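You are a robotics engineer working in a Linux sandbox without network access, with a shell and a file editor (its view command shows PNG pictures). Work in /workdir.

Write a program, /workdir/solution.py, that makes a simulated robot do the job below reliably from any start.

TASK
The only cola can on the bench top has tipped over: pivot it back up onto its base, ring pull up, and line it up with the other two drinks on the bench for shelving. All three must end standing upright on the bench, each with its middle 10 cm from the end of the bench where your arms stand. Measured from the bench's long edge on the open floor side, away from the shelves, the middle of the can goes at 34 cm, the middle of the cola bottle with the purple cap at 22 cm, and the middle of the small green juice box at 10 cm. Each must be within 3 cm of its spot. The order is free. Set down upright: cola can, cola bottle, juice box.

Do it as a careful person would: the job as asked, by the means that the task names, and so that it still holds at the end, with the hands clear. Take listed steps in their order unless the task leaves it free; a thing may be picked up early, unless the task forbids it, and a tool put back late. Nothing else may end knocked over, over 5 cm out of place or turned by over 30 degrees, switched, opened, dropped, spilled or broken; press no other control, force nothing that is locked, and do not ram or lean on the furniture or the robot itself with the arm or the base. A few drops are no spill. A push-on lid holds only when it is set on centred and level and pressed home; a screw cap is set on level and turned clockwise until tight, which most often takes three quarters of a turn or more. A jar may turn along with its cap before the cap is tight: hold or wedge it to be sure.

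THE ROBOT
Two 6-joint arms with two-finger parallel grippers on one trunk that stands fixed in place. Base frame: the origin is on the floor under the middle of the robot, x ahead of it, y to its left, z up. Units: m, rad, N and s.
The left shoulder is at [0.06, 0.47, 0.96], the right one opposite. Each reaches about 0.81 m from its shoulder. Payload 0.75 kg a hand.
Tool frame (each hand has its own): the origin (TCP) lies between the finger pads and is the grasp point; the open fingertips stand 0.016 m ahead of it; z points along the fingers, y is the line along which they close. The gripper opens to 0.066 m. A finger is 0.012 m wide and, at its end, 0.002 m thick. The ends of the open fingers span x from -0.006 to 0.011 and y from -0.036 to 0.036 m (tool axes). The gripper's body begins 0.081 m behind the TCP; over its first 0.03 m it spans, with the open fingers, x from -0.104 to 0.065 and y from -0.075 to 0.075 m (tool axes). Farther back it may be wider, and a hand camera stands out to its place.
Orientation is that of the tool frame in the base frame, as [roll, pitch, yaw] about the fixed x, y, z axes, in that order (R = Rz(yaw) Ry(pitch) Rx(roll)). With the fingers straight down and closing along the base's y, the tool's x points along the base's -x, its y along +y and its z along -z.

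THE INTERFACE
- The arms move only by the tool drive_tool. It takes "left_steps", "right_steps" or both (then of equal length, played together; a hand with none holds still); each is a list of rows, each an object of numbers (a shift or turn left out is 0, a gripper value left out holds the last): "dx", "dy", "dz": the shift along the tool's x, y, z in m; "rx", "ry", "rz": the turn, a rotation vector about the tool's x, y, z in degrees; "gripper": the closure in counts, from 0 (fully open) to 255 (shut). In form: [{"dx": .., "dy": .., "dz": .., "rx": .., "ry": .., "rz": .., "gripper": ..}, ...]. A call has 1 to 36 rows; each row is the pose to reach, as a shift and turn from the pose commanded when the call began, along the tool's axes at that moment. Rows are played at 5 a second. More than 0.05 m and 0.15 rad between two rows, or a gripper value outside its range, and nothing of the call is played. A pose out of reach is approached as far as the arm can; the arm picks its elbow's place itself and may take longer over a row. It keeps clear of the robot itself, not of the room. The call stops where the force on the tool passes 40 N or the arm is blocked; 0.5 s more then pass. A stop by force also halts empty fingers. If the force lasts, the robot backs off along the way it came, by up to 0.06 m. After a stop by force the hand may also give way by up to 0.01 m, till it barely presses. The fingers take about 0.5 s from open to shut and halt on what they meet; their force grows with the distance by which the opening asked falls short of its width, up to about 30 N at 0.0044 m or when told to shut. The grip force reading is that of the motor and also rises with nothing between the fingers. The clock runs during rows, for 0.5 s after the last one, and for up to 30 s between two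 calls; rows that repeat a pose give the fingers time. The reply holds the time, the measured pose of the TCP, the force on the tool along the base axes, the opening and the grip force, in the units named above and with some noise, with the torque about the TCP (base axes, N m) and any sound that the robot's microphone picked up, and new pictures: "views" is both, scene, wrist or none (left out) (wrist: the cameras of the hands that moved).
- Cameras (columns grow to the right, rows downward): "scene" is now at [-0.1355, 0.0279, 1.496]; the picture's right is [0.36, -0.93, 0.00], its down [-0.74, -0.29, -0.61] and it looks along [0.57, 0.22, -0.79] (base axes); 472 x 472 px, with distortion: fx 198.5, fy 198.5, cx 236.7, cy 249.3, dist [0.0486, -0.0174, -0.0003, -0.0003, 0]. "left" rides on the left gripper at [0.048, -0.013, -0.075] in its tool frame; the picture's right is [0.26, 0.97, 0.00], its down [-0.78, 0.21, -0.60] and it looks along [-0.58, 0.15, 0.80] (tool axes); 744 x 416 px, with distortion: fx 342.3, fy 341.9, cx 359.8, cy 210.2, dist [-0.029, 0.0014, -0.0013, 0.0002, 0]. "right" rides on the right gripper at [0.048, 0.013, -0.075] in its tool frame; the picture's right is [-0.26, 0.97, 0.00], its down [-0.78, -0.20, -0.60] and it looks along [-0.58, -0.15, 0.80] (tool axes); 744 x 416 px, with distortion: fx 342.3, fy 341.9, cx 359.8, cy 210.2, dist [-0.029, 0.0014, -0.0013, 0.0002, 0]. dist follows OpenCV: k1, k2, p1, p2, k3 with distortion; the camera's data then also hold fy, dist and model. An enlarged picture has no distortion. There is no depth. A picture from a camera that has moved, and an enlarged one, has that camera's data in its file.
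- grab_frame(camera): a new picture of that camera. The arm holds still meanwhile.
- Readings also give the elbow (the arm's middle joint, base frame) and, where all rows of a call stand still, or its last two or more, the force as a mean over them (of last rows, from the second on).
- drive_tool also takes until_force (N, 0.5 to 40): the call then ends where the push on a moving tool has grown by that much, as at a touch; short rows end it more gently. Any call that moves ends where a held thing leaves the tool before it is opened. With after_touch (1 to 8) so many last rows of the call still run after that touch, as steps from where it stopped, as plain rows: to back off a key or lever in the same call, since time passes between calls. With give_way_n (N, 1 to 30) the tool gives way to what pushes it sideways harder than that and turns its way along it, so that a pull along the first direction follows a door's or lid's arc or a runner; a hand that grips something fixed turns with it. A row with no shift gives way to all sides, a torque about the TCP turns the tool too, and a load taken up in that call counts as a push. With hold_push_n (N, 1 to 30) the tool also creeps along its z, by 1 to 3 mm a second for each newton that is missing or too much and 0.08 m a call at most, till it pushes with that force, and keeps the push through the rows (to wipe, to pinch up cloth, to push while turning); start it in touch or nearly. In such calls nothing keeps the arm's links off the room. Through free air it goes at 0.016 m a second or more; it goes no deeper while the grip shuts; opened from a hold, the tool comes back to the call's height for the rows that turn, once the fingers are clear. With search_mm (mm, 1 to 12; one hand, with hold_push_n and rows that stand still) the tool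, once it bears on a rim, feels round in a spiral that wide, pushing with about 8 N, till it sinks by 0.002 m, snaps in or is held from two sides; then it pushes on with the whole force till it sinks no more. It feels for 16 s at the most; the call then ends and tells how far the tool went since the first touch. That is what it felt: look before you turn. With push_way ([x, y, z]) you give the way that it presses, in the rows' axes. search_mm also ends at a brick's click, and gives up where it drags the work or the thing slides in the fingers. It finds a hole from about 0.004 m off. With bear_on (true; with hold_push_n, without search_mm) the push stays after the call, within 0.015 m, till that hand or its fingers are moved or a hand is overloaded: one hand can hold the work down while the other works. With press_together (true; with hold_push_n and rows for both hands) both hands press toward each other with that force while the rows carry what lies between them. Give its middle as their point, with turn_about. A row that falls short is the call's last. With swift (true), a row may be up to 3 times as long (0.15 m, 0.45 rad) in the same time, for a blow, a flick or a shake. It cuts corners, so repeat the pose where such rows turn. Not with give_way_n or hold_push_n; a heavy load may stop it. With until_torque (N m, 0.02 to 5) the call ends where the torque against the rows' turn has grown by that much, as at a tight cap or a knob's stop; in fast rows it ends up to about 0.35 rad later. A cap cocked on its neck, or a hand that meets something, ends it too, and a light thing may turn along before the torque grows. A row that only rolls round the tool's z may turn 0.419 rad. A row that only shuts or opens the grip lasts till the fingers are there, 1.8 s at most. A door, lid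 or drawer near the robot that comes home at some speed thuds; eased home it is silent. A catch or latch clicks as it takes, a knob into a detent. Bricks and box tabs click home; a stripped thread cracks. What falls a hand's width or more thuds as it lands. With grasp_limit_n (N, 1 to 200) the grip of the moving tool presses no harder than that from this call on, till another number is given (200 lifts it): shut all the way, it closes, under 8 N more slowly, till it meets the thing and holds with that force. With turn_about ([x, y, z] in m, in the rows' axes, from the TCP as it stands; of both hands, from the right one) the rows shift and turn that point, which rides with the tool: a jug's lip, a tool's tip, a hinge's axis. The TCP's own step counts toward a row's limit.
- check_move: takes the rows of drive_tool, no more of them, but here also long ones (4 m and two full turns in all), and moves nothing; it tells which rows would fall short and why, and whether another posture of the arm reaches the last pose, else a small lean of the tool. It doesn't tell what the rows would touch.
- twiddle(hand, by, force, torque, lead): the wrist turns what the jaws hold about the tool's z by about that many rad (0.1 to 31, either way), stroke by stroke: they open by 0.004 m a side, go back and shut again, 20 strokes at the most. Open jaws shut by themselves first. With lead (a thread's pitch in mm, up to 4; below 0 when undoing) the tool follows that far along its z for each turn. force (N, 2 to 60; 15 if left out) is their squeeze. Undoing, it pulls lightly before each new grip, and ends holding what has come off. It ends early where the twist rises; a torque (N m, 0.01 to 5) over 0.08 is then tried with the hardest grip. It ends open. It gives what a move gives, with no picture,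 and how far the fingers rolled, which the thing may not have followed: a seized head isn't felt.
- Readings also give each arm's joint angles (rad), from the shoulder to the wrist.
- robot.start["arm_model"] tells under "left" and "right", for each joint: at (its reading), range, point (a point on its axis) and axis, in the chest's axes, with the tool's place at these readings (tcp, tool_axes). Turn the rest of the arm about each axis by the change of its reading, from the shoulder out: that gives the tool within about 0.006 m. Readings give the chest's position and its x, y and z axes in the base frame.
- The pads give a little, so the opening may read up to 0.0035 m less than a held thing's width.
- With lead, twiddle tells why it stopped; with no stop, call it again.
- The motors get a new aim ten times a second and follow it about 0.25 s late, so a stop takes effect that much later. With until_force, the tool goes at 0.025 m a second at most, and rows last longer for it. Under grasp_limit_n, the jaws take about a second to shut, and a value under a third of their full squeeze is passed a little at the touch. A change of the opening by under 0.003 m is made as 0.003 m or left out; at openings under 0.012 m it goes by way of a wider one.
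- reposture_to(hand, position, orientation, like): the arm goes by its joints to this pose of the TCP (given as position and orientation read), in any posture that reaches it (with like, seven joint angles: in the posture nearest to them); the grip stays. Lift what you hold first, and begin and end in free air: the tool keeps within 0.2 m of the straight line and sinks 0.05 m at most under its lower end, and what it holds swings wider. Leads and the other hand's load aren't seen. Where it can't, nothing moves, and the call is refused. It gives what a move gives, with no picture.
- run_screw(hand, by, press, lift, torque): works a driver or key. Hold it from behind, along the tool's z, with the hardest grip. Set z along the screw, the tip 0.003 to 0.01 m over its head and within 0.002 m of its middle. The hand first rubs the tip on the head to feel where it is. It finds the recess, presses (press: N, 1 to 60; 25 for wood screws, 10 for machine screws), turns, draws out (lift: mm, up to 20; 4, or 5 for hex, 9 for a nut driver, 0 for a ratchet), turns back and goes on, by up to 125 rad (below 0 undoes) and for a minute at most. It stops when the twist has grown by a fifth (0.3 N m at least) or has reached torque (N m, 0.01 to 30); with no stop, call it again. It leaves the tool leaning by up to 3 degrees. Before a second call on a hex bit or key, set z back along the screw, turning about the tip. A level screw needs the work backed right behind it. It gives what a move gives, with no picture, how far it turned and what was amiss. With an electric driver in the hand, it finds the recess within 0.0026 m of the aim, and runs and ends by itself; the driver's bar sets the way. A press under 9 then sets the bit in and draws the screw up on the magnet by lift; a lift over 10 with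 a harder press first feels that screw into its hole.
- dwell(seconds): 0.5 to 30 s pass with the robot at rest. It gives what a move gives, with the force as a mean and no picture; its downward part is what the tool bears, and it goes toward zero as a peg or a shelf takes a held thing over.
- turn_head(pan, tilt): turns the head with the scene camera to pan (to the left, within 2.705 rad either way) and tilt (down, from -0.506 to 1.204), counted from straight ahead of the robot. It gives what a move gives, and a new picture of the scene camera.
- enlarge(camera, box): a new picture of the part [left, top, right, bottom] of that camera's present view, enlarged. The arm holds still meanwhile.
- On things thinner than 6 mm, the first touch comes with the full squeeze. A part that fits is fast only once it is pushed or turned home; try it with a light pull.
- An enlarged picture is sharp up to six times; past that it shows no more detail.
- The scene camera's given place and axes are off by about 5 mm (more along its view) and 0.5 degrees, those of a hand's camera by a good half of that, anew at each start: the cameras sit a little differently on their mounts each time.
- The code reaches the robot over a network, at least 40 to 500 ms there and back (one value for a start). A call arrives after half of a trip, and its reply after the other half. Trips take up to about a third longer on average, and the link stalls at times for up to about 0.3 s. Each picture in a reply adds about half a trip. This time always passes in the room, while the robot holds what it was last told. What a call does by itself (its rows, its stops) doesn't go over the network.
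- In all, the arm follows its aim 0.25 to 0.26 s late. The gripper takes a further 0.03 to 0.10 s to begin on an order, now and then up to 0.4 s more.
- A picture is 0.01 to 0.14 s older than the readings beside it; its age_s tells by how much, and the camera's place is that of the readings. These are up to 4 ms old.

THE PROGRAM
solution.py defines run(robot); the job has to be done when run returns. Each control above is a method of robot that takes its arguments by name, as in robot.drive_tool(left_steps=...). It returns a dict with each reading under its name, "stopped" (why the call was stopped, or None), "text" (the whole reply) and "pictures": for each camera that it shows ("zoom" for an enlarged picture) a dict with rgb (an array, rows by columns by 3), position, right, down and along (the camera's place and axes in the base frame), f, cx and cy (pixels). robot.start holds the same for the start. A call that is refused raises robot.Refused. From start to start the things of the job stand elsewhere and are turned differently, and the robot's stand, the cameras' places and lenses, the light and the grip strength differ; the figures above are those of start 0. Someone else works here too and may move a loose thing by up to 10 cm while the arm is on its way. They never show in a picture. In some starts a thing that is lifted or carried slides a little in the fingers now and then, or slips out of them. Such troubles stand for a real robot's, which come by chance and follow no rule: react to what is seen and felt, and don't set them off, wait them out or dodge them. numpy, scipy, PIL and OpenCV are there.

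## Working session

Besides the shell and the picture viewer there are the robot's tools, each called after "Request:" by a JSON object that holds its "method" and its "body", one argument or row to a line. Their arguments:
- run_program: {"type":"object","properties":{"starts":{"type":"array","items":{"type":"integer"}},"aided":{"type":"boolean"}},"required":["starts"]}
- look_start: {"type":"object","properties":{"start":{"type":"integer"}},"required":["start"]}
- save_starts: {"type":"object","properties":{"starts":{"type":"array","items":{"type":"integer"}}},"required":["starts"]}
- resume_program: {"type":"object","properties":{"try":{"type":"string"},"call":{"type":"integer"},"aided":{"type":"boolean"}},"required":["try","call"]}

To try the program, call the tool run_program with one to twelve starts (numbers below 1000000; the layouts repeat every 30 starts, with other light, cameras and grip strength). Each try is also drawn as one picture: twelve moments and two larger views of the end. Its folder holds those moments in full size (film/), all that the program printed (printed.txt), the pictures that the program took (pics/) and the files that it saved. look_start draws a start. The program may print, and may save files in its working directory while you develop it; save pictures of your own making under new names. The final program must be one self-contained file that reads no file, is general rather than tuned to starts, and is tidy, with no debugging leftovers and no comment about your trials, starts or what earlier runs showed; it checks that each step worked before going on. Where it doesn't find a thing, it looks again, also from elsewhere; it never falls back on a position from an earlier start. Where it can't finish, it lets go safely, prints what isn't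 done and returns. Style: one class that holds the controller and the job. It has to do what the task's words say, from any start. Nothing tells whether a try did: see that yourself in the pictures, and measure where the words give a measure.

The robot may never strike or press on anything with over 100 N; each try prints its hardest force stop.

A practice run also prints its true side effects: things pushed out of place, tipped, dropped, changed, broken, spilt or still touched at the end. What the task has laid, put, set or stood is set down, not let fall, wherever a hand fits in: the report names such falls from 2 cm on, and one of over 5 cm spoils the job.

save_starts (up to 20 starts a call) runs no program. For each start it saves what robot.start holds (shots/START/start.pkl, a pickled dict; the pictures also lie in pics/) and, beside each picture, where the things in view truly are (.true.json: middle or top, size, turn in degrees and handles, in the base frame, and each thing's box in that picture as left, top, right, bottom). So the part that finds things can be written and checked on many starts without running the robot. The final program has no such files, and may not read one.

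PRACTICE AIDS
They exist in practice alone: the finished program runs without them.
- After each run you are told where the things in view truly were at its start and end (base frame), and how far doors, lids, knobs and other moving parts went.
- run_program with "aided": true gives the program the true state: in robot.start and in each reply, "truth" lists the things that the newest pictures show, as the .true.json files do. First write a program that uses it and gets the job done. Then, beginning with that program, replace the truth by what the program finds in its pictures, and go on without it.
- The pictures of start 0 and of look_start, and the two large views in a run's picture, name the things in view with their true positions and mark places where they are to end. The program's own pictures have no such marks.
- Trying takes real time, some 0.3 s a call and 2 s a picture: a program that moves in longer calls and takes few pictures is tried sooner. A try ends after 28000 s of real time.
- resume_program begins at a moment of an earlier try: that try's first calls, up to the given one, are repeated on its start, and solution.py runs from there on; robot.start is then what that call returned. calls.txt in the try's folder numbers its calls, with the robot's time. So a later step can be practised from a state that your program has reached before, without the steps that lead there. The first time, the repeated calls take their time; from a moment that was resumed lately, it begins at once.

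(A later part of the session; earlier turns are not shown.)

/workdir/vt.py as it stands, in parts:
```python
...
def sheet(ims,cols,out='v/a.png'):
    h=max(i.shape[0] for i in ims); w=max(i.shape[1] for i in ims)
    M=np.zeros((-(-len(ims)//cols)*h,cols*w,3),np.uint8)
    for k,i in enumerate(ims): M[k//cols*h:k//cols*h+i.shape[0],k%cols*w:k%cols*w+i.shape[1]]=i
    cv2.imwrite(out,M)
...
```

```bash
cd /workdir && sed -n 278,600p main.py
```

```text
        spread is the doubt in the six figures of the given pose, widths are the search widths
        in pixels, one for each round. Returns the pose and the share of the borders seen.
        """
        centre, change, support = place + axes @ anchor, np.zeros(6), 0.0
        stiffness = np.diag(1 / np.square(spread))

        def posed(six):
            turned = turn(six[3:]) @ axes
            return centre + six[:3] - turned @ anchor, turned

        def pixels_of(six, points):
            origin, turned = posed(six)
            return self.project(view, origin + points @ turned.T)

        for width in widths:
            points, normals, contrast = self.edges(view, meshes, *posed(change))
            if len(points) < 12:
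                return place, axes, 0.0
            pixels = pixels_of(change, points)
            steps = np.arange(-np.ceil(2.5 * width) - 0.5, np.ceil(2.5 * width) + 1)
            grid = (pixels[:, None] + normals[:, None] * steps[:, None]).astype(np.float32)
            across = cv2.remap(view["features"], grid, None, cv2.INTER_LINEAR,
                               borderMode=cv2.BORDER_REPLICATE)
            rise = np.maximum(np.einsum("nsc,nc->ns", np.diff(across, axis=1), contrast), 0)
            offsets = steps[1:] - 0.5
            pull = rise ** 2 * np.exp(-0.5 * (offsets / width) ** 2) + 1e-12
            strength = pull.sum(1)
            miss = pull @ offsets / strength
            seen = strength / (strength + 0.01) / (1 + (miss / width) ** 2)
            slopes = np.stack([((pixels_of(change + nudge, points) - pixels) * normals).sum(1)
                               for nudge in 1e-5 * np.eye(6)], 1) / 1e-5
            weighted = slopes.T * seen / (2 * width) ** 2
            change += np.linalg.solve(weighted @ slopes + stiffness, weighted @ miss - stiffness @ change)
            support = np.average(seen, weights=np.square(contrast).sum(1))
        return *posed(change), support

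    def match_colour(self, view, name, place, axes, reach):
        """Slides the drink's coloured patch over the picture.

        Returns the best shift in pixels, its score and the share of the patch that has the colour.
        """
        drink = DRINKS[name]
        canvas = self.render(view, drink.meshes, place, axes)
        x, y, width, height = cv2.boundingRect(canvas)
        patch = TINT[canvas[y:y + height, x:x + width]]
        if not patch.any():
            return np.zeros(2), 0.0, 0.0
        gain = (view["masks"][drink.paint] - np.float32(0.3)) * ~view["hidden"]
        window = np.pad(gain, reach)[y:y + height + 2 * reach, x:x + width + 2 * reach]
        _, score, _, where = cv2.minMaxLoc(cv2.matchTemplate(window, patch, cv2.TM_CCORR))
        return np.array(where, float) - reach, score, score / patch.sum() + 0.3

    # ---------------------------------------------------------------- finding things

    @staticmethod
    def resting_poses(name):
        """Axes, and the height of the base's middle, for the ways a drink can rest on the bench."""
        headings = [turn(UP * angle) for angle in np.radians(np.arange(0, 360, 15))]
        tipped = turn([0, np.pi / 2, 0])
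        if name != BOX:
            return [(np.eye(3), 0.0)] + [(h @ tipped, DRINKS[name].radius) for h in headings]
        _, half_length, half_width, _ = CARTON_PROFILE[1]
        return ([(h, 0.0) for h in headings[:12]] + [(h @ tipped, half_length) for h in headings]
                + [(h @ tipped @ turn(UP * np.pi / 2), half_width) for h in headings])

    @staticmethod
    def thing(name, place, axes, **more):
        drink = DRINKS[name]
        return SimpleNamespace(name=name, place=place, axes=axes, upright=bool(axes[2, 2] > 0.7),
                               middle=place + axes[:, 2] * drink.height / 2,
                               grip=place + axes[:, 2] * drink.grip_height, **more)

    def fit_resting(self, view, name, pixel, tries):
        """The resting pose of a drink that best explains the coloured patch round a pixel."""
        drink = DRINKS[name]
        anchor = UP * drink.height / 2
        guesses = []
        for axes, height in self.resting_poses(name):
            middle = self.at_height(view, pixel, BENCH_Z + height + (axes @ anchor)[2])
            scale = view["f"] / np.linalg.norm(middle - view["position"])
            shift, score, _ = self.match_colour(view, name, middle - axes @ anchor, axes, int(anchor[2] * scale))
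            place = self.at_height(view, pixel + shift, middle[2]) - axes @ anchor
            guesses.append(self.thing(name, place, axes, score=score, scale=scale))
        guesses.sort(key=lambda guess: -guess.score)
        fits = []
        for guess in guesses[:tries] + [guess for guess in guesses[tries:] if guess.upright][:tries]:
            widths = np.maximum(guess.scale * np.geomspace(0.005, 0.0008, 12), 1.2)
            place, axes, support = self.fit_edges(view, drink.meshes, guess.place, guess.axes, anchor,
                                                  [0.02, 0.02, 0.006, 1e-4, 1e-4, 0.3], widths)
            _, score, cover = self.match_colour(view, name, place, axes, 0)
            middle = self.at_height(view, self.project(view, place + axes @ anchor), guess.middle[2])
            fits.append(self.thing(name, middle - axes @ anchor, axes, cover=cover, support=support))
        return max(fits, key=self.merit)

    @staticmethod
    def merit(fit):
        return fit.support * np.sqrt(max(fit.cover, 0))

    def sightings(self, view, name):
        """The places on the bench where a wide picture may show a drink, the likeliest first."""
        mask = (view["masks"][DRINKS[name].paint] > 0.8) & ~view["hidden"]
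        mask = cv2.morphologyEx(mask.astype(np.uint8), cv2.MORPH_CLOSE, np.ones((5, 5)))
        _, _, stats, centres = cv2.connectedComponentsWithStats(mask)
        blobs = [blob for blob in 1 + np.argsort(-stats[1:, 4]) if stats[blob, 4] > 40][:5]
        fits = [self.fit_resting(view, name, centres[blob], 3) for blob in blobs]
        return sorted((fit for fit in fits if fit.cover > 0.35 and self.bench_margin(fit.middle) > -0.03),
                      key=self.merit, reverse=True)

    def without(self, view, things):
        for thing in things:
            view["hidden"] |= self.outline(view, DRINKS[thing.name].meshes, thing.place, thing.axes)
        return view

    def find_drink(self, overview, name):
        """Checks the sightings of a drink in enlarged pictures. Returns the first that holds, or None."""
        for rough in self.sightings(self.without(overview, self.things.values()), name)[:3]:
            view = self.without(self.zoom(rough.middle, 0.06 + DRINKS[name].height / 2), self.things.values())
            fit = self.fit_resting(view, name, self.project(view, rough.middle), 8)
            self.note('find', name, rough=rough, fit=fit, view=view)  #D
            if self.merit(fit) > 0.42:
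                return fit
        return None

    def fit_near(self, view, thing, reach):
        """Finds a drink in a hand's picture, within reach (m) of where it is expected."""
        drink = DRINKS[thing.name]
        depth = max((thing.grip - view["position"]) @ view["along"], 0.05)
        shift, _, _ = self.match_colour(view, thing.name, thing.place, thing.axes, int(reach * view["f"] / depth))
        moved = (view["right"] * shift[0] + view["down"] * shift[1]) * depth / view["f"]
        widths = np.maximum(view["f"] / depth * np.geomspace(0.004, 0.0004, 16), 1.5)
        fits = [self.fit_edges(view, drink.meshes, thing.place + offset, thing.axes, UP * drink.grip_height,
                               [0.01, 0.01, 0.01, 0.05, 0.05, 0.12], widths)
                for offset in (moved, 0 * moved, moved + 0.008 * view["along"], moved - 0.008 * view["along"])]
        place, axes, support = max(fits, key=lambda fit: fit[2])
        _, _, cover = self.match_colour(view, thing.name, place, axes, 0)
        return self.thing(thing.name, place, axes, cover=cover, support=support)

    def fit_fingers(self, view, position, axes):
        """How far the open fingers lie from where the camera's data put them, in tool axes."""
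        tips = self.project(view, [position + axes @ mesh[0][-1, 0] for mesh in FINGERS])
        hidden = np.ones(view["blue"].shape, np.uint8)
        for u, v in tips:
            cv2.circle(hidden, (int(u), int(v)), int(0.22 * view["f"]), 0, -1)
        fits = [self.fit_edges(dict(view, hidden=hidden > 0), FINGERS, position + axes[:, 0] * offset, axes,
                               np.zeros(3), [0.01] * 3 + [1e-4] * 3, np.geomspace(14, 1.5, 12))
                for offset in (-0.005, 0.0, 0.005)]
        place, _, support = max(fits, key=lambda fit: fit[2])
        return axes.T @ (place - position), support

    def find_edge(self, view, inward, span, offsets):
        """The straight line where the pale bench top begins: contrast, inward normal and offset."""
        lines = []
        for angle in np.radians(np.arange(-12, 12, 0.25)):
            normal = turn(UP * angle) @ inward
            points = offsets[:, None, None] * normal + span[:, None] * np.cross(UP, normal) + UP * BENCH_Z
            pale = cv2.remap(view["blue"], self.project(view, points).astype(np.float32), None,
                             cv2.INTER_LINEAR, borderMode=cv2.BORDER_REPLICATE)
            rise = (pale[2:] - pale[:-2]).mean(1)
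            lines.append((rise.max(), normal, offsets[1 + rise.argmax()]))
        return max(lines, key=lambda line: line[0])

    def find_bench(self, view):
        """The bench's near end and its edge on the floor side, or None."""
        contrasts, normals, offsets = map(np.array, zip(
            self.find_edge(view, [1, 0, 0], np.linspace(0.0, 0.45, 90), np.arange(0.15, 0.55, 0.002)),
            self.find_edge(view, [0, 1, 0], np.linspace(-0.8, -0.35, 90), np.arange(-0.35, 0.15, 0.002))))
        self.note('bench', contrasts, normals[:, :2].ravel(), offsets * 1e3)  #D
        if contrasts.min() < 0.1 or abs(normals[0] @ normals[1]) > 0.07:
            return None
        return SimpleNamespace(normals=normals, offsets=offsets)

    def from_edges(self, points):
        """Distances from the bench's near end and from its edge on the floor side."""
        return points @ self.bench.normals.T - self.bench.offsets

    def on_bench(self, distances):
        return np.r_[np.linalg.solve(self.bench.normals[:, :2], self.bench.offsets + distances), BENCH_Z]

    def bench_margin(self, point):
        ahead, across = self.from_edges(point)
        return min(ahead, across, WORK_DEPTH - ahead, BENCH_WIDTH - across)

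    def survey(self):
        """Finds the bench and the drinks anew: with the head turned several ways, then from the hands."""
        self.things = {}
        for pan, tilt in HEAD_POSES:
            self.scene = self.call("turn_head", pan=pan, tilt=tilt)["pictures"]["scene"]
            overview = self.zoom(WORK_MIDDLE, WORK_RADIUS)
            self.bench = self.find_bench(overview) or self.bench
            for name in self.unseen():
                if self.bench and (thing := self.find_drink(overview, name)):
                    self.things[name] = thing
            if not self.unseen():
                return
        for hand in PARKING if self.bench else ():
            view = self.without(self.hand_view(hand), self.things.values())
            for name in self.unseen():
                for thing in self.sightings(view, name)[:1]:
                    if self.merit(thing) > 0.42:
                        self.things[name] = thing

    def unseen(self):
        return [name for name in (BOX, BOTTLE, CAN) if name not in self.things]

    def check_unmoved(self, names):
        """Raises where the scene camera shows bare bench in place of one of these drinks."""
        view = self.zoom(WORK_MIDDLE, WORK_RADIUS)
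        for name in names:
            thing = self.things[name]
            view["hidden"] = (view["blue"] < 0.3) & (view["masks"][DRINKS[name].paint] < 0.5)
            cover = self.match_colour(view, name, thing.place, thing.axes, 0)[2]
            shift, _, best = self.match_colour(view, name, thing.place, thing.axes, int(0.04 * view["f"]))
            self.note('unmoved', name, cover, shift, best)  #D
            if cover < 0.15 or (best > cover + 0.2 and np.linalg.norm(shift) > 0.015 * view["f"]):
                raise RuntimeError(f"the {name} is no longer where it was")

    # ---------------------------------------------------------------- the arms

    def call(self, control, **arguments):
        try:
            reply = getattr(self.robot, control)(**arguments)
        except self.robot.Refused as refusal:
            raise RuntimeError(f"{control} was refused: {refusal}") from refusal
        if "left_position" in reply:
            self.reading = reply
        return reply

    def pose(self, hand):
        return (np.array(self.reading[hand + "_position"]),
                Rotation.from_euler("xyz", self.reading[hand + "_orientation"]).as_matrix())

    def joints(self, hand):
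        return np.array(self.reading[hand + "_joint angles"])[JOINTS]

    def forward(self, hand, joints):
        """The tool's pose and the Jacobian at these joint angles."""
        arm = self.arms[hand]
        turned, shift = np.eye(3), self.chest
        axles, places = [], []
        for index, angle in zip(JOINTS, joints):
            axle, point = np.array(arm["axis"][index]), np.array(arm["point"][index])
            axles.append(turned @ axle)
            places.append(shift + turned @ point)
            turned = turned @ turn(axle * (angle - arm["at"][index]))
            shift = places[-1] - turned @ point
        position = shift + turned @ arm["tcp"]
        return position, turned @ np.transpose(arm["tool_axes"]), np.c_[np.cross(axles, position - places), axles].T

    def inverse(self, hand, position, axes, joints):
        """Joint angles for a pose, near the given ones, and whether they reach it."""
        low, high = np.array(self.arms[hand]["range"])[JOINTS].T
        for _ in range(12):
            at, turned, jacobian = self.forward(hand, joints)
            error = np.r_[position - at, turn_vector(axes @ turned.T)]
            if np.abs(error).max() < 2e-4:
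                return joints, True
            step = np.linalg.solve(jacobian.T @ jacobian + 1e-4 * np.eye(6), jacobian.T @ error)
            joints = np.clip(joints + step * min(1, 0.3 / np.abs(step).max()), low + 0.05, high - 0.05)
        return joints, False

    @staticmethod
    def between(poses, step, angle):
        """The poses along a path, without its first, at most step (m) and angle (rad) apart."""
        for (start, start_axes), (end, end_axes) in zip(poses, poses[1:]):
            twist = turn_vector(end_axes @ start_axes.T)
            count = int(np.ceil(max(np.linalg.norm(end - start) / step, np.linalg.norm(twist) / angle, 1)))
            for share in np.arange(1, count + 1) / count:
                yield start + share * (end - start), turn(share * twist) @ start_axes

    def outward(self, hand, point):
        return level(point - self.shoulders[hand])

    def wrist_reach(self, hand, position, axes):
        return np.linalg.norm(self.outward(hand, position - WRIST_LENGTH * axes[:, 2]))

    def aims(self, hand, path, speed, load):
        """The poses to command for a path, beginning with the present one.

        The joints trail their aim by their friction, so each is led by that much along its way.
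        """
        joints = self.inverse(hand, *self.pose(hand), self.joints(hand))[0]
        aims = [joints + self.lead[hand]]
        for pose in self.between([self.pose(hand), *path], speed / ROW_RATE, 0.08):
            before, joints = joints, self.inverse(hand, *pose, joints)[0]
            least = -FRICTION_LEAD
            least[SHOULDER] = (FRICTION_LEAD[SHOULDER] - LEAD_PER_KILO * load
                               - LEAD_PER_METRE * self.wrist_reach(hand, *pose))
            self.lead[hand] = np.clip(self.lead[hand] + 3 * (joints - before), least, FRICTION_LEAD)
            aims.append(joints + self.lead[hand])
        return [self.forward(hand, aim)[:2] for aim in aims]

    def drive(self, hand, path, speed, load=0.0):
        """Moves the tool through a list of poses. Returns by how much it misses the last place."""
        aims = self.aims(hand, path, speed, load)
        aims = [aims[0], *self.between(aims, 0.04, 0.12)]
        for first in range(0, len(aims) - 1, MAX_ROWS):
            origin, origin_axes = aims[first]
            rows = []
            for position, axes in aims[first + 1:first + 1 + MAX_ROWS]:
                row = np.r_[origin_axes.T @ (position - origin), np.degrees(turn_vector(origin_axes.T @ axes))]
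                rows.append(dict(zip(("dx", "dy", "dz", "rx", "ry", "rz"), row.tolist())))
            if stopped := self.call("drive_tool", **{hand + "_steps": rows})["stopped"]:
                self.lead[hand] = np.zeros(6)
                raise RuntimeError(f"the {hand} arm {stopped}")
        miss = self.pose(hand)[0] - path[-1][0]
        self.note('drive', hand, self.pose(hand)[0] * 1e3, 'miss', miss * 1e3, np.degrees(turn_vector(self.pose(hand)[1] @ path[-1][1].T)), 'F', self.reading[hand + '_contact_force'], self.reading[hand + "_opening"] * 1e3, "el", self.joints(hand)[2], "rows", len(aims) - 1)  #D
        if np.linalg.norm(miss) > 0.035:
            raise RuntimeError(f"the {hand} hand did not get to its place")
        return miss

    def settle(self, hand, position, axes, slack, load=0.0):
        """Moves the tool to a pose and corrects till it is within the slack along the tool's axes."""
        for _ in range(5):
            if (np.abs(self.drive(hand, [(position, axes)], 0.06, load) @ axes) < slack).all():
                return

    def grip(self, hand, closure, force):
        self.call("drive_tool", **{hand + "_steps": [{"gripper": closure}] * 2}, grasp_limit_n=force)
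        self.note('grip', hand, closure, self.pose(hand)[0] * 1e3, self.reading[hand + '_opening'] * 1e3, self.reading[hand + '_finger_force'], self.reading['stopped'], peek=True)  #D
        return self.reading[hand + "_opening"]

    # ---------------------------------------------------------------- planning
```

```bash
cd /workdir && cat runs/017_start15/out.txt; cat fits.py show.py
```

```text
1 3.8 drive left [ 329.2  381.1 1119.3] miss [-0.8  1.1 -0.7] [-0.4  0.3  0.2] F [9.1, -3.3, 6.8] 65.90 el 1.82 rows 16
2 7.9 drive right [ 329.4 -250.7 1118.2] miss [-0.6 -0.7 -1.8] [ 0.1  0.4 -0. ] F [6.0, 7.4, 0.5] 65.90 el 1.65 rows 17
4 9.0 bench [0.4 0.3] [ 1.  0. -0.  1.] [ 290. -184.]
5 9.0 find juice box rough 0.54 0.53 True fit 0.69 0.63 True [216.4  31.1]
6 9.0 find cola bottle rough 0.74 0.70 True fit 0.70 0.78 True [300.9 185.1]
7 9.0 find cola can rough 0.63 0.70 False fit 0.79 0.81 False [110.9 481.3]
7 9.0 PLAN cola can left heading -0.78 lean 0.00 [ 2.3 -2.3  8.4] [ 98.3 -97.5  78.3]
8 13.8 drive left [ 337.1  358.5 1119.3] miss [-0.2 -1.5 -0.7] [-0.1  0.2 -0. ] F [9.3, -2.7, 6.5] 65.90 el 2.01 rows 8
9 13.8 unmoved juice box 0.53 [0. 0.] 0.53
9 13.8 unmoved cola bottle 0.70 [0. 0.] 0.70
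9 13.8 unmoved cola can 0.69 [0. 1.] 0.70
10 17.8 drive left [339.2 361.1 933.5] miss [1.9 1.1 0.5] [-0.1 -0.3 -0.4] F [-6.0, 1.0, 1.1] 65.90 el 2.13 rows 16
11 17.8 unmoved juice box 0.53 [0. 0.] 0.53
11 17.8 unmoved cola bottle 0.69 [0. 0.] 0.69
12 17.8 near left [ 6.3 13.2 -3.3] [ 0.2 -0.3 -5.6] tool [-24.6  11.7 104. ] mount [ 0.6  0.1 -0.5] 0.89 fit 0.83 0.78
13 20.1 drive left [356.9 361.2 871.5] miss [-0.5 -0.1  1.8] [0.2 0.3 0.3] F [0.0, -1.4, 6.7] 65.90 el 2.16 rows 6
14 20.1 unmoved juice box 0.53 [0. 0.] 0.53
14 20.1 unmoved cola bottle 0.69 [0. 0.] 0.69
15 20.1 near left [-0.3  1.6  3.6] [0.8 1.1 0.1] tool [-11.5   1.2  38.1] mount [ 0.6  0.1 -0.5] 0.89 fit 0.79 0.78
16 21.8 drive left [358.2 361.9 843.8] miss [ 1.2 -1.   0.5] [ 0.  -0.2  0. ] F [1.6, -1.3, 6.3] 65.90 el 2.20 rows 3
17 22.6 drive left [356.5 363.1 841.8] miss [-0.5  0.2 -1.5] [ 0. -0.  0.] F [1.3, -2.0, 5.6] 65.90 el 2.20 rows 1
18 22.6 unmoved juice box 0.53 [0. 0.] 0.53
18 22.6 unmoved cola bottle 0.69 [0. 0.] 0.69
19 22.6 near left [ 0.1 -0.3  0.9] [0.3 0.6 0.1] tool [-13.3   0.1   7.6] mount [ 0.6  0.1 -0.5] 0.89 fit 0.71 0.76
20 24.2 drive left [364.8 352.5 845.3] miss [ 0.  -0.8  1.1] [-0.2 -0.2 -0.2] F [-10.6, 5.0, 0.1] 65.90 el 2.16 rows 2
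21 24.2 unmoved juice box 0.52 [0. 0.] 0.52
21 24.2 unmoved cola bottle 0.69 [0. 0.] 0.69
22 24.2 near left [ 1.   0.8 -0.1] [-0.  -0.8 -0.2] tool [ 0.1  1.8 11.3] mount [ 0.6  0.1 -0.5] 0.89 fit 0.77 0.77
23 26.4 grip left 255 [365.  352.3 845.3] 55.80 16.60 None
      TRUE cola can [419. 297. 851.] yaw 49.0 tilt 61
25 29.6 drive left [385.8 331.4 890.9] miss [-0.3  0.   0.9] [ 0.1 -0.2  0. ] F [-11.2, 5.0, -4.0] 55.80 el 2.00 rows 12
25 29.6 pivot
      TRUE cola can [419. 297. 851.] yaw 49.0 tilt 60
      TRUE cola can [439. 278. 860.] yaw 51.0 tilt 41
27 32.4 drive left [413.9 304.2 915.1] miss [-1.   1.4 -1.5] [ 0.   0.5 -0.1] F [-13.3, 7.0, -1.1] 55.80 el 1.80 rows 10
27 32.4 pivot
      TRUE cola can [468. 250. 859.] yaw 53.0 tilt 4
29 35.9 drive left [466.  252.8 926. ] miss [ 2.7 -2.   4.4] [-0.4 -0.7 -0.2] F [-11.2, 6.2, 2.6] 55.80 el 1.48 rows 14
29 35.9 pivot
      TRUE cola can [469. 249. 859.] yaw 52.0 tilt 3
31 37.1 drive left [468.1 251.4 924.5] miss [ 2.1 -1.4  2.9] [-0.2 -0.8  0.1] F [14.1, -7.6, 18.6] 55.80 el 1.48 rows 2
32 38.1 drive left [467.6 252.3 924.7] miss [ 1.6 -0.5  4.2] [-0.3 -0.6 -0.1] F [11.0, -7.9, 17.2] 55.80 el 1.49 rows 2
      TRUE cola can [468. 250. 859.] yaw 52.0 tilt 4
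33 39.2 drive left [466.6 253.3 924.7] miss [0.6 0.5 4. ] [-0.2 -0.4  0.1] F [6.9, -3.5, 18.9] 55.80 el 1.49 rows 2
      TRUE cola can [468. 251. 859.] yaw 52.0 tilt 5
34 40.0 drive left [465.3 254.7 925.2] miss [-1.3  1.4 -2.3] [0.3 0.6 0.2] F [-9.0, 4.9, 6.4] 55.80 el 1.48 rows 1
34 40.0 down
      TRUE cola can [473. 245. 858.] yaw 52.0 tilt 0
36 41.4 grip left 0 [463.9 255.5 919.5] 65.90 0.10 None
38 43.0 drive left [460.5 256.8 949. ] miss [-3.4  1.3 -5.5] [0.3 1.  0. ] F [-0.1, -0.4, -8.3] 65.90 el 1.43 rows 4
39 46.8 drive left [ 330.9  379.5 1117.1] miss [ 0.9 -0.5 -2.9] [ 0.  -0.  -0.3] F [10.7, -4.0, 5.6] 65.90 el 1.83 rows 16
41 48.0 bench [0.4 0.3] [ 1.  0. -0.  1.] [ 290. -184.]
42 48.0 find juice box rough 0.54 0.54 True fit 0.68 0.64 True [216.4  31.1]
43 48.0 find cola bottle rough 0.74 0.70 True fit 0.69 0.78 True [300.9 185.1]
44 48.0 find cola can rough 0.58 0.77 True fit 0.72 0.83 True [180.8 412.3]
44 48.0 PLAN cola can left heading -0.64 lean 0.30 [-79.8 -73.    0. ] [-79.8 -73.    0. ]
45 51.9 drive left [ 417.9  268.7 1120.7] miss [-1.9  0.5  0.7] [0.2 0.1 0.1] F [-9.3, 5.7, -6.1] 65.90 el 1.70 rows 6
46 51.9 unmoved juice box 0.55 [0. 0.] 0.55
46 51.9 unmoved cola bottle 0.69 [0. 0.] 0.69
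46 51.9 unmoved cola can 0.74 [-1. -1.] 0.77
47 55.2 drive left [420.6 266.5 981.5] miss [ 0.8 -1.7 -1. ] [ 0.2 -0.2 -0.2] F [-1.8, 0.2, 4.0] 65.90 el 1.83 rows 12
48 55.2 unmoved juice box 0.53 [0. 0.] 0.53
48 55.2 unmoved cola bottle 0.70 [0. 0.] 0.70
49 55.2 near left [ 4.8 12.  -2.5] [1.7 0.5 1.6] tool [-30.8  13.2  86. ] mount [ 0.6  0.1 -0.5] 0.89 fit 0.71 0.84
50 57.2 drive left [447.4 267.3 941.6] miss [3.  2.2 1.6] [ 0.  -0.5 -0.2] F [-1.5, -0.1, 5.8] 65.90 el 1.83 rows 4
51 58.0 drive left [442.8 264.5 938.6] miss [-1.6 -0.6 -1.4] [-0.   0.7  0.3] F [-1.6, 0.7, 2.5] 65.90 el 1.83 rows 1
52 58.0 unmoved juice box 0.53 [0. 0.] 0.53
52 58.0 unmoved cola bottle 0.69 [0. 0.] 0.69
53 58.0 near left [0.1 0.2 0.9] [0.1 0.1 0.1] tool [-25.9   1.4  38.3] mount [ 0.6  0.1 -0.5] 0.89 fit 0.71 0.85
54 59.7 drive left [468.3 247.2 938.4] miss [-0.3 -0.2  1.5] [-0.  -0.1 -0. ] F [-12.4, 7.5, -2.2] 65.90 el 1.71 rows 3
55 59.7 unmoved juice box 0.53 [0. 0.] 0.53
55 59.7 unmoved cola bottle 0.69 [0. 0.] 0.69
56 59.7 near left [1.1 2.6 1.4] [0.1 0.1 1.5] tool [ 4.1  2.8 27.7] mount [ 0.6  0.1 -0.5] 0.89 fit 0.74 0.84
57 61.3 drive left [474.5 246.8 922.3] miss [ 0.8 -0.3 -0.1] [-0.1 -0.3 -0.1] F [0.8, -0.9, 4.9] 65.90 el 1.72 rows 2
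58 61.3 unmoved juice box 0.52 [0. 0.] 0.52
58 61.3 unmoved cola bottle 0.69 [0. 0.] 0.69
59 61.3 near left [-0.2  0.   0.2] [-0.   0.1 -0.4] tool [ 4.4 -0.4 10.4] mount [ 0.6  0.1 -0.5] 0.89 fit 0.74 0.85
      TRUE cola can [474. 245. 858.] yaw 53.0 tilt 0
60 63.1 grip left 255 [474.4 246.2 921.6] 57.70 17.10 None
      TRUE cola can [475. 246. 871.] yaw 54.0 tilt 1
62 64.8 drive left [474.  248.9 936.9] miss [-0.4  2.7  2.3] [ 0.4 -0.1  0.5] F [3.9, -2.4, -9.4] 55.80 el 1.70 rows 2
62 64.8 lifted
      TRUE cola can [448. 218. 866.] yaw 53.0 tilt 1
64 66.4 drive left [447.3 221.3 932.6] miss [-0.5 -0.6 -2. ] [ 0.2  0.1 -0.5] F [15.6, -9.4, -5.5] 55.80 el 1.74 rows 4
64 66.4 carried
      TRUE cola can [447. 218. 866.] yaw 53.0 tilt 1
      TRUE cola can [421. 193. 868.] yaw 53.0 tilt 1
66 68.0 drive left [420.9 197.1 934.4] miss [-0.3 -0.5 -0.2] [ 0.1 -0.2  0.1] F [14.1, -10.6, -4.6] 55.80 el 1.78 rows 4
66 68.0 carried
      TRUE cola can [395. 169. 868.] yaw 53.0 tilt 1
68 69.6 drive left [395.5 173.2 935.2] miss [ 0.9 -0.   0.6] [-0.3 -0.1 -0.1] F [13.5, -11.7, -5.6] 55.80 el 1.80 rows 4
68 69.6 carried
      TRUE cola can [395. 168. 868.] yaw 53.0 tilt 1
      TRUE cola can [395. 169. 858.] yaw 53.0 tilt 1
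70 71.2 drive left [396.3 172.5 924.8] miss [ 0.8 -0.7  3.2] [-0.  -0.3  0.1] F [0.2, -1.5, 10.1] 56.20 el 1.81 rows 4
71 72.4 drive left [397.2 172.1 924.5] miss [ 1.7 -1.1  3.7] [-0.3 -0.6 -0.1] F [3.6, -5.1, 16.5] 56.20 el 1.82 rows 2
72 73.8 drive left [396.7 172.6 924.2] miss [ 1.2 -0.6  3.7] [-0.6 -0.5 -0.2] F [-1.0, -1.0, 16.5] 56.20 el 1.83 rows 2
      TRUE cola can [394. 170. 858.] yaw 53.0 tilt 1
73 74.6 drive left [395.1 173.9 924.5] miss [-1.6  1.3 -2.4] [ 0.3  0.6 -0. ] F [-8.0, 7.2, 1.6] 56.20 el 1.82 rows 1
73 74.6 down
      TRUE cola can [395. 169. 858.] yaw 53.0 tilt 0
75 76.0 grip left 0 [394.7 173.6 923.4] 65.90 0.20 None
77 77.6 drive left [394.1 175.4 950.9] miss [-0.6  1.8 -7.5] [0.5 0.7 0.6] F [0.1, -0.1, -9.5] 65.90 el 1.76 rows 4
78 81.0 drive left [ 330.3  380.2 1119.1] miss [ 0.3  0.2 -0.9] [-0.6  0.2 -0.4] F [9.7, -4.1, 5.8] 65.90 el 1.82 rows 14
80 82.2 bench [0.4 0.3] [ 1.  0. -0.  1.] [ 290. -184.]
81 82.2 find juice box rough 0.54 0.55 True fit 0.69 0.64 True [216.4  31.1]
82 82.2 find cola bottle rough 0.74 0.71 True fit 0.71 0.78 True [300.9 185.1]
83 82.2 find cola can rough 0.57 0.76 True fit 0.66 0.82 True [103.6 337.7]
83 82.2 PLAN juice box right heading 0.07 lean 0.50 [-117.3   67.9    0. ] [-117.3   67.9    0. ]
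84 86.6 drive right [ 408.6 -154.4 1123.2] miss [-0.7  0.7  3.2] [ 0.3 -0.2  0.1] F [-8.4, -11.3, -6.6] 65.90 el 1.37 rows 8
85 86.6 unmoved juice box 0.54 [0. 0.] 0.54
85 86.6 unmoved cola bottle 0.70 [0. 0.] 0.70
85 86.6 unmoved cola can 0.73 [ 0. -1.] 0.75
86 90.5 drive right [ 409.4 -155.4  945.5] miss [ 0.1 -0.3  0.6] [-0.1  0.1 -0. ] F [-0.1, 0.5, 7.1] 65.90 el 1.76 rows 15
87 90.5 unmoved cola bottle 0.69 [0. 0.] 0.69
87 90.5 unmoved cola can 0.72 [ 0. -1.] 0.75
88 90.5 near right [ 2.3 24.3  8.2] [-0.7 -3.2  3.1] tool [-63.1  24.6  99.7] mount [ 2.1 -0.3 -0.5] 0.79 fit 0.80 0.82
89 92.7 drive right [ 452.  -130.9  904.8] miss [ 0.2  0.2 -0.3] [ 0.  -0.2 -0.3] F [-10.1, -9.6, 1.4] 65.90 el 1.61 rows 6
90 92.7 unmoved cola bottle 0.69 [0. 0.] 0.69
90 92.7 unmoved cola can 0.72 [ 0. -1.] 0.75
91 92.7 near right [-2.8 -1.9 -2.1] [-0.2 -0.2  0.1] tool [-40.   -1.3  43.4] mount [ 1.5  0.2 -0.5] 0.79 fit 0.74 0.82
92 95.0 drive right [ 509.  -125.5  890. ] miss [ 0.5  0.4 -1. ] [0.  0.3 0.1] F [-13.3, -12.1, 0.2] 65.90 el 1.40 rows 5
93 95.0 unmoved cola bottle 0.69 [0. 0.] 0.69
93 95.0 unmoved cola can 0.72 [ 0. -1.] 0.74
94 95.0 near right [-0.9 -4.1 -2.3] [-0.4 -0.5 -0.9] tool [ 5.3 -4.2  4.3] mount [ 1.5  0.2 -0.5] 0.79 fit 0.61 0.80
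95 96.5 drive right [ 505.7 -131.6  883.9] miss [-2.  -1.7 -4.8] [-0.8  0.5 -0. ] F [9.5, 7.8, 0.1] 65.90 el 1.42 rows 1
96 97.3 drive right [ 506.4 -129.4  886.1] miss [-1.3  0.5 -2.6] [ 0.3  0.1 -0.2] F [1.4, 3.0, -6.7] 65.90 el 1.42 rows 1
97 97.3 unmoved cola bottle 0.69 [0. 0.] 0.69
97 97.3 unmoved cola can 0.72 [ 0. -1.] 0.75
98 97.3 near right [-0.1  0.8 -0.7] [ 0.  -0.1  0.1] tool [1.  0.1 2.9] mount [ 1.2 -0.1 -1.2] 0.81 fit 0.64 0.81
99 100.8 grip right 255 [ 508.5 -128.8  888.7] 35.90 8.40 None
      TRUE juice box [ 509. -138.  859.] yaw -177.0 tilt 0
101 102.1 drive right [ 508.8 -128.5  909.6] miss [0.3 0.3 7.9] [ 0.6 -0.5  0.1] F [1.2, 1.6, -3.7] 35.90 el 1.40 rows 2
      TRUE juice box [ 511. -139.  859.] yaw -177.0 tilt 1
102 103.0 drive right [ 511.  -128.7  909.6] miss [2.5 0.1 7.9] [ 0.1 -0.9  0.1] F [-12.3, -11.4, 5.7] 35.90 el 1.39 rows 1
102 103.0 lifted
      TRUE juice box [ 485. -123.  862.] yaw -178.0 tilt 20
104 104.8 drive right [ 472.7 -110.   905.4] miss [ 3.3 -3.8  3.7] [-0.4 -0.6 -0.2] F [11.3, 8.7, 2.1] 36.70 el 1.46 rows 5
104 104.8 carried
      TRUE juice box [ 484. -123.  862.] yaw -178.0 tilt 21
      TRUE juice box [449. -92. 856.] yaw -178.0 tilt 43
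106 106.8 drive right [426.4 -81.9 893.7] miss [-3.9  1.6 -8. ] [-0.1  0.9  0. ] F [9.8, 12.1, 0.8] 35.90 el 1.50 rows 6
106 106.8 carried
      TRUE juice box [412. -72. 858.] yaw -177.0 tilt 46
108 108.6 drive right [388.3 -61.1 894.8] miss [-2.9 -0.2 -6.9] [-0.6  0.9  0.1] F [9.3, 15.6, -0.9] 35.90 el 1.50 rows 5
108 108.6 carried
      TRUE juice box [412. -72. 859.] yaw -177.0 tilt 46
      TRUE juice box [413. -71. 857.] yaw -178.0 tilt 46
110 109.8 drive right [388.9 -60.3 893.1] miss [0.6 0.8 4.4] [ 0.5 -0.5 -0.1] F [0.6, -2.1, -0.5] 35.90 el 1.51 rows 2
      TRUE juice box [414. -72. 852.] yaw -176.0 tilt 54
111 110.8 drive right [387.2 -61.8 885. ] miss [-1.1 -0.7 -3.7] [-0.4  0.3 -0.1] F [-8.3, -11.3, 1.2] 35.90 el 1.51 rows 2
      TRUE juice box [416. -71. 850.] yaw -176.0 tilt 58
112 111.8 drive right [388.9 -60.6 881.7] miss [0.6 0.5 0.7] [-0.1 -0.   0.1] F [-2.2, 0.0, 6.6] 35.90 el 1.51 rows 2
      TRUE juice box [418. -71. 848.] yaw -176.0 tilt 61
113 112.9 drive right [389.1 -60.7 878.5] miss [0.8 0.4 0.8] [-0.1 -0.1 -0.2] F [0.9, 2.2, 7.0] 35.90 el 1.52 rows 2
114 113.7 drive right [389.1 -60.7 878.3] miss [ 0.   0.  -0.2] [ 0.1 -0.1  0.1] F [0.3, 1.9, 6.2] 35.90 el 1.52 rows 1
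114 113.7 down
      TRUE juice box [413. -72. 823.] yaw -1.0 tilt 91
116 115.1 grip right 0 [388.8 -60.2 877.6] 65.50 0.00 None
118 116.6 drive right [388.8 -59.4 913.7] miss [0.  0.8 1.1] [0.1 0.2 0.2] F [-0.2, 1.2, -9.2] 65.50 el 1.48 rows 4
119 120.7 drive right [ 329.1 -250.4 1117.5] miss [-0.9 -0.4 -2.5] [ 0.  -0.2 -0.1] F [9.2, 9.3, 3.6] 65.50 el 1.66 rows 16
121 121.8 bench [0.4 0.4] [ 1.  0. -0.  1.] [ 290. -184.]
122 121.8 find juice box rough 0.56 0.60 False fit 0.65 0.73 False [120.5  97.2]
123 121.8 find cola bottle rough 0.74 0.70 True fit 0.71 0.78 True [300.9 185.1]
124 121.8 find cola can rough 0.57 0.75 True fit 0.66 0.82 True [103.6 337.7]
124 121.8 PLAN cola bottle left heading -0.59 lean 1.40 [-201.3   33.1    0. ] [-201.3   33.1    0. ]
125 128.0 drive left [ 497.6   67.2 1118.1] miss [-0.5 -2.4 -1.9] [ 0.7 -0.1 -0.2] F [-8.2, 10.4, 1.3] 65.90 el 1.68 rows 15
126 128.0 unmoved juice box 0.59 [-1. -1.] 0.60
126 128.0 unmoved cola bottle 0.69 [-1.  0.] 0.70
126 128.0 unmoved cola can 0.72 [ 0. -1.] 0.74
127 130.0 drive left [ 506.5   63.9 1051.9] miss [ 1.   1.1 -0.1] [-0.  -0.1 -0.1] F [1.5, -1.1, 6.5] 65.90 el 1.76 rows 6
128 130.0 unmoved juice box 0.59 [-1. -1.] 0.60
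128 130.0 unmoved cola can 0.70 [ 0. -1.] 0.72
129 130.0 near left [12.9  9.6 11. ] [ 3.1 -2.2 -0.3] tool [  4.4  13.9 109.9] mount [ 0.6  0.1 -0.5] 0.89 fit 0.91 0.98
130 132.3 drive left [ 565.3   42.7 1036.2] miss [ 1.2  0.9 -0.8] [-0.2  0.2  0.2] F [-12.4, 9.7, 1.1] 65.90 el 1.51 rows 6
131 132.3 unmoved juice box 0.58 [-1. -1.] 0.59
131 132.3 unmoved cola can 0.71 [ 0. -1.] 0.74
132 132.3 near left [-1.5  0.8 -3.3] [ 1.2 -0.3 -0.4] tool [ 2.5 -2.  46.3] mount [ 0.6  0.1 -0.5] 0.89 fit 0.91 0.99
133 134.1 drive left [ 599.2   16.6 1029.2] miss [-0.9 -1.1 -0.5] [ 0.2 -0.1 -0. ] F [-14.4, 9.7, 1.5] 65.90 el 1.27 rows 4
134 134.1 unmoved juice box 0.59 [-1. -1.] 0.59
134 134.1 unmoved cola can 0.73 [ 0. -1.] 0.76
135 134.1 near left [-0.3  1.1 -1.5] [0.2 0.1 1.1] tool [4.9 2.1 2.6] mount [ 0.6  0.1 -0.5] 0.89 fit 0.85 0.97
136 137.0 grip left 255 [ 600.8   16.4 1029. ] 29.30 17.60 None
      TRUE cola bottle [565.  17. 915.] yaw -141.0 tilt 7
138 139.1 drive left [ 558.1   23.3 1030.9] miss [-2.4  0.3  1.9] [0.4 0.2 0.3] F [18.5, -15.6, -8.5] 28.90 el 1.47 rows 6
138 139.1 carried
      TRUE cola bottle [565.  17. 915.] yaw -141.0 tilt 8
      TRUE cola bottle [561.  20. 920.] yaw -142.0 tilt 4
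140 140.1 drive left [ 559.8   23.2 1036.5] miss [-0.7  0.2 -5.5] [0.2 0.4 0.1] F [0.0, -3.6, -14.4] 28.90 el 1.45 rows 1
140 140.1 lifted
      TRUE cola bottle [522.  26. 926.] yaw -143.0 tilt 4
142 141.9 drive left [ 519.8   29.2 1042.2] miss [-0.5 -0.5  0.2] [ 0.2  0.1 -0.4] F [16.5, -14.8, -9.6] 28.90 el 1.61 rows 5
142 141.9 carried
      TRUE cola bottle [522.  26. 925.] yaw -143.0 tilt 4
      TRUE cola bottle [483.  33. 925.] yaw -143.0 tilt 5
144 143.7 drive left [ 480.8   37.  1041.7] miss [ 0.8  0.7 -0.3] [-0.3 -0.2 -0.1] F [13.8, -15.3, -10.4] 28.90 el 1.76 rows 5
144 143.7 carried
      TRUE cola bottle [442.  39. 925.] yaw -144.0 tilt 5
146 145.5 drive left [ 439.4   42.6 1041.3] miss [-0.3 -0.3 -0.7] [-0.1 -0.1 -0. ] F [13.3, -15.2, -10.9] 28.90 el 1.89 rows 5
146 145.5 carried
      TRUE cola bottle [442.  40. 925.] yaw -144.0 tilt 5
      TRUE cola bottle [403.  48. 926.] yaw -144.0 tilt 5
148 147.3 drive left [ 399.5   49.7 1042.9] miss [0.  0.2 0.9] [ 0.2 -0.2  0.3] F [10.7, -14.4, -9.9] 28.90 el 1.99 rows 5
148 147.3 carried
      TRUE cola bottle [402.  48. 926.] yaw -144.0 tilt 5
      TRUE cola bottle [402.  48. 914.] yaw -143.0 tilt 4
150 149.0 drive left [ 399.7   48.7 1031.2] miss [ 0.2 -1.   2.2] [-0.4 -0.3  0.2] F [1.4, -1.5, 5.8] 28.90 el 2.00 rows 4
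151 150.0 drive left [ 400.6   49.3 1030.9] miss [ 1.1 -0.4  3.7] [-0.5 -0.3  0.3] F [-1.0, -5.1, 4.5] 28.90 el 2.00 rows 2
      TRUE cola bottle [403.  48. 914.] yaw -144.0 tilt 3
152 151.5 drive left [ 401.3   49.6 1031.1] miss [ 1.8 -0.1  4.2] [-0.5 -0.6 -0.1] F [2.9, -6.9, 7.9] 28.90 el 2.01 rows 2
      TRUE cola bottle [403.  49. 914.] yaw -144.0 tilt 3
153 152.4 drive left [ 401.4   50.9 1031. ] miss [ 0.1  1.3 -2.6] [0.4 0.3 0.1] F [0.5, 0.3, -0.7] 28.90 el 2.01 rows 1
153 152.4 down
      TRUE cola bottle [408.  50. 914.] yaw -145.0 tilt 1
155 153.7 grip left 0 [ 401.4   50.5 1028.7] 65.50 0.10 None
      TRUE cola bottle [410.  45. 914.] yaw -145.0 tilt 1
      TRUE cola bottle [408.  48. 913.] yaw -145.0 tilt 1
157 155.4 drive left [ 401.6   51.6 1061. ] miss [ 0.2  1.1 -2.7] [ 0.1 -0.   0.3] F [0.3, -0.5, -9.4] 65.50 el 1.97 rows 4
      TRUE cola bottle [410.  48. 913.] yaw -144.0 tilt 0
158 159.4 drive left [ 329.   379.5 1121.2] miss [-1.  -0.5  1.2] [-0.7 -0.3 -0.4] F [-8.0, 2.0, -8.9] 65.50 el 1.82 rows 17
160 160.5 bench [0.4 0.4] [ 1.  0. -0.  1.] [ 290. -184.]
161 160.5 find juice box rough 0.57 0.60 False fit 0.65 0.72 False [120.5  97.2]
162 160.5 find cola bottle rough 0.75 0.72 True fit 0.68 0.79 True [117.  217.8]
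163 160.5 find cola can rough 0.57 0.77 True fit 0.66 0.82 True [103.6 337.7]
163 160.5 PLAN cola bottle left heading -0.91 lean 0.90 [-17.    2.1   0. ] [-17.    2.1   0. ]
164 165.5 drive left [ 344.1  117.  1117.3] miss [-0.7  0.8 -2.7] [0.9 0.2 0. ] F [-7.2, 9.7, -4.7] 65.50 el 1.84 rows 11
165 165.5 unmoved juice box 0.58 [-1. -1.] 0.58
165 165.5 unmoved cola bottle 0.73 [ 0. -1.] 0.74
165 165.5 unmoved cola can 0.75 [ 0. -1.] 0.77
166 167.5 drive left [ 346.3  115.8 1051.9] miss [ 1.5 -0.4 -0.7] [-0.3 -0.2  0.2] F [0.7, -0.8, 6.1] 65.50 el 2.03 rows 6
167 167.5 unmoved juice box 0.58 [-1. -1.] 0.58
167 167.5 unmoved cola can 0.74 [ 0. -1.] 0.76
168 167.5 near left [ 3.7 10.3 -3.6] [ 1.3 -3.2  1. ] tool [-27.9   8.   96.4] mount [ 0.6  0.1 -0.5] 0.89 fit 0.86 0.98
169 169.9 drive left [ 382.8   82.  1023.7] miss [ 0.7 -1.   0.7] [-0.1 -0.1 -0. ] F [-7.0, 10.1, -2.3] 65.50 el 1.92 rows 5
170 169.9 unmoved juice box 0.58 [-1. -1.] 0.59
170 169.9 unmoved cola can 0.73 [ 0. -1.] 0.75
171 169.9 near left [1.7 0.7 0.7] [2.  0.9 0.5] tool [-20.7   1.6  40.4] mount [ 0.6  0.1 -0.5] 0.89 fit 0.91 0.99
172 171.9 drive left [ 411.6   49.  1018.1] miss [ 0.1  0.8 -1.5] [0.2 0.3 0.3] F [-8.4, 11.6, -2.2] 65.50 el 1.74 rows 4
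173 171.9 unmoved juice box 0.58 [-1. -1.] 0.59
173 171.9 unmoved cola can 0.73 [ 0. -1.] 0.75
174 171.9 near left [0.2 2.9 2.1] [ 0.3 -0.1  2.9] tool [ 1.7  1.6 -0.4] mount [ 0.6  0.1 -0.5] 0.89 fit 0.89 0.99
      TRUE cola bottle [409.  47. 913.] yaw -144.0 tilt 0
175 174.6 grip left 255 [ 411.7   48.8 1017.7] 28.90 17.80 None
      TRUE cola bottle [407.  49. 915.] yaw -144.0 tilt 1
177 175.8 drive left [ 410.4   49.7 1019.3] miss [ -1.3   0.9 -11.4] [ 1.   1.1 -0. ] F [2.1, -2.0, -15.7] 28.90 el 1.73 rows 2
      TRUE cola bottle [411.  46. 935.] yaw -144.0 tilt 2
178 176.6 drive left [ 410.7   49.7 1039.9] miss [-1.   0.9  9.2] [-0.7 -0.6 -0.2] F [1.4, -2.9, -11.9] 28.90 el 1.72 rows 1
      TRUE cola bottle [411.  45. 924.] yaw -144.0 tilt 1
179 177.4 drive left [ 412.2   47.5 1028.6] miss [ 0.5 -1.3 -2.1] [0.1 0.1 0.1] F [-7.7, 9.0, -4.7] 28.90 el 1.71 rows 1
179 177.4 lifted
      TRUE cola bottle [411.  45. 923.] yaw -144.0 tilt 1
      TRUE cola bottle [392.  48. 928.] yaw -144.0 tilt 1
181 178.6 drive left [ 393.4   51.  1032.9] miss [-1.3  0.1  2.2] [-0.1 -0.1 -0.2] F [12.7, -14.8, -5.3] 28.90 el 1.77 rows 2
181 178.6 carried
      TRUE cola bottle [392.  49. 928.] yaw -144.0 tilt 1
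      TRUE cola bottle [393.  49. 914.] yaw -144.0 tilt 1
183 180.2 drive left [ 393.8   50.  1018.3] miss [ 0.4 -1.   0.6] [-0.  -0.3 -0. ] F [1.4, -0.5, 6.2] 28.90 el 1.80 rows 4
      TRUE cola bottle [394.  49. 913.] yaw -144.0 tilt 1
184 181.2 drive left [ 395.5   50.6 1018. ] miss [ 2.1 -0.4  3.7] [-0.4 -0.2  0.1] F [1.2, -3.4, 5.9] 28.90 el 1.80 rows 2
      TRUE cola bottle [394.  50. 913.] yaw -144.0 tilt 1
185 182.2 drive left [ 395.2   50.8 1016.7] miss [ 1.8 -0.2  2.7] [-0.5 -0.6 -0. ] F [3.5, -2.8, 8.1] 28.50 el 1.81 rows 2
      TRUE cola bottle [393.  50. 913.] yaw -144.0 tilt 1
186 183.2 drive left [ 394.3   50.8 1016.7] miss [ 0.9 -0.2  4. ] [-0.3 -0.5 -0. ] F [3.3, -1.8, 9.5] 28.50 el 1.81 rows 2
      TRUE cola bottle [392.  50. 914.] yaw -144.0 tilt 2
187 184.1 drive left [ 393.1   50.9 1016.7] miss [-1.2  0.1 -2.6] [0.5 0.5 0.1] F [-3.0, 6.5, -0.8] 28.50 el 1.80 rows 1
187 184.1 down
      TRUE cola bottle [395.  50. 913.] yaw -144.0 tilt 0
189 185.5 grip left 0 [ 391.6   50.5 1016.5] 65.90 0.20 None
      TRUE cola bottle [395.  51. 913.] yaw -144.0 tilt 0
191 187.0 drive left [ 390.9   51.2 1045.1] miss [-0.7  0.7 -6.4] [0.6 0.5 0.1] F [1.3, -0.5, -9.0] 65.90 el 1.73 rows 4
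192 190.7 drive left [ 331.5  379.8 1118.9] miss [ 1.5 -0.2 -1.1] [-0.7  0.3 -0.3] F [9.5, -4.5, 6.4] 65.90 el 1.82 rows 15
194 191.8 bench [0.4 0.4] [ 1.  0. -0.  1.] [ 290. -184.]
195 191.8 find juice box rough 0.56 0.60 False fit 0.65 0.72 False [120.5  97.2]
196 191.8 find cola bottle rough 0.77 0.74 True fit 0.69 0.80 True [102.9 221.1]
197 191.8 find cola can rough 0.57 0.77 True fit 0.66 0.82 True [103.6 337.7]
exec(open('vt.py').read())
ims=[]
kind=sys.argv[1]; which=sys.argv[2]
for run in sys.argv[3:]:
    run,_,sel=run.partition(':')
    log,fits=pickle.load(open(f'runs/{run}/log.pkl','rb'))
    for k,tag,name,place,axes,pos,sup,cov in fits:
        if tag!=kind or which not in name+' all' or (sel and str(k) not in sel.split(',')): continue
        w=v.develop(list(log[k][2]['pictures'].values())[0]); w['position']=pos
        ims.append(draw(w,DRINKS[name].meshes,place,axes,box=320,text=f'{run[9:]} {k} {sup:.2f} {cov:.2f}'))
sheet(ims,min(5,len(ims)))
import sys,pickle,numpy as np
np.set_printoptions(precision=4,suppress=True,linewidth=200)
log,fits=pickle.load(open(f'runs/{sys.argv[1]}/log.pkl','rb'))
for i in range(int(sys.argv[2]),int(sys.argv[3])+1):
    c,a,r=log[i]
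    if c!='drive_tool': continue
    h='left' if 'left_steps' in a else 'right'
    rows=a[h+'_steps']
    print(i,h,len(rows),{k:round(v,4) for k,v in rows[-1].items()})
    if len(sys.argv)>4: print(r['text'])
    else: print('    ',r['time_s'],r[h+'_position'],r[h+'_joint angles'],r[h+'_contact_force'],r[h+'_ft_torque'],r['stopped'], r['text'].splitlines()[0][:150])
```

```bash
cd /workdir && cat > w1.py <<'EOF'
exec(open('vt.py').read())
ims=[]
for run in sys.argv[1:]:
    run,_,sel=run.partition(':')
    log,fits=pickle.load(open(f'runs/{run}/log.pkl','rb'))
    for k in map(int,sel.split(',')):
        p=list(log[k][2]['pictures'].values())[0]
        im=np.clip(p['rgb'][:,:,::-1]*1.4,0,255).astype(np.uint8)
        cv2.putText(im,f'{run} {k}',(3,14),0,.5,(0,255,255),1); ims.append(im)
sheet(ims,2)
EOF
python w1.py 017_start15:22,59,98,135,174
```

```text
(no output)
```

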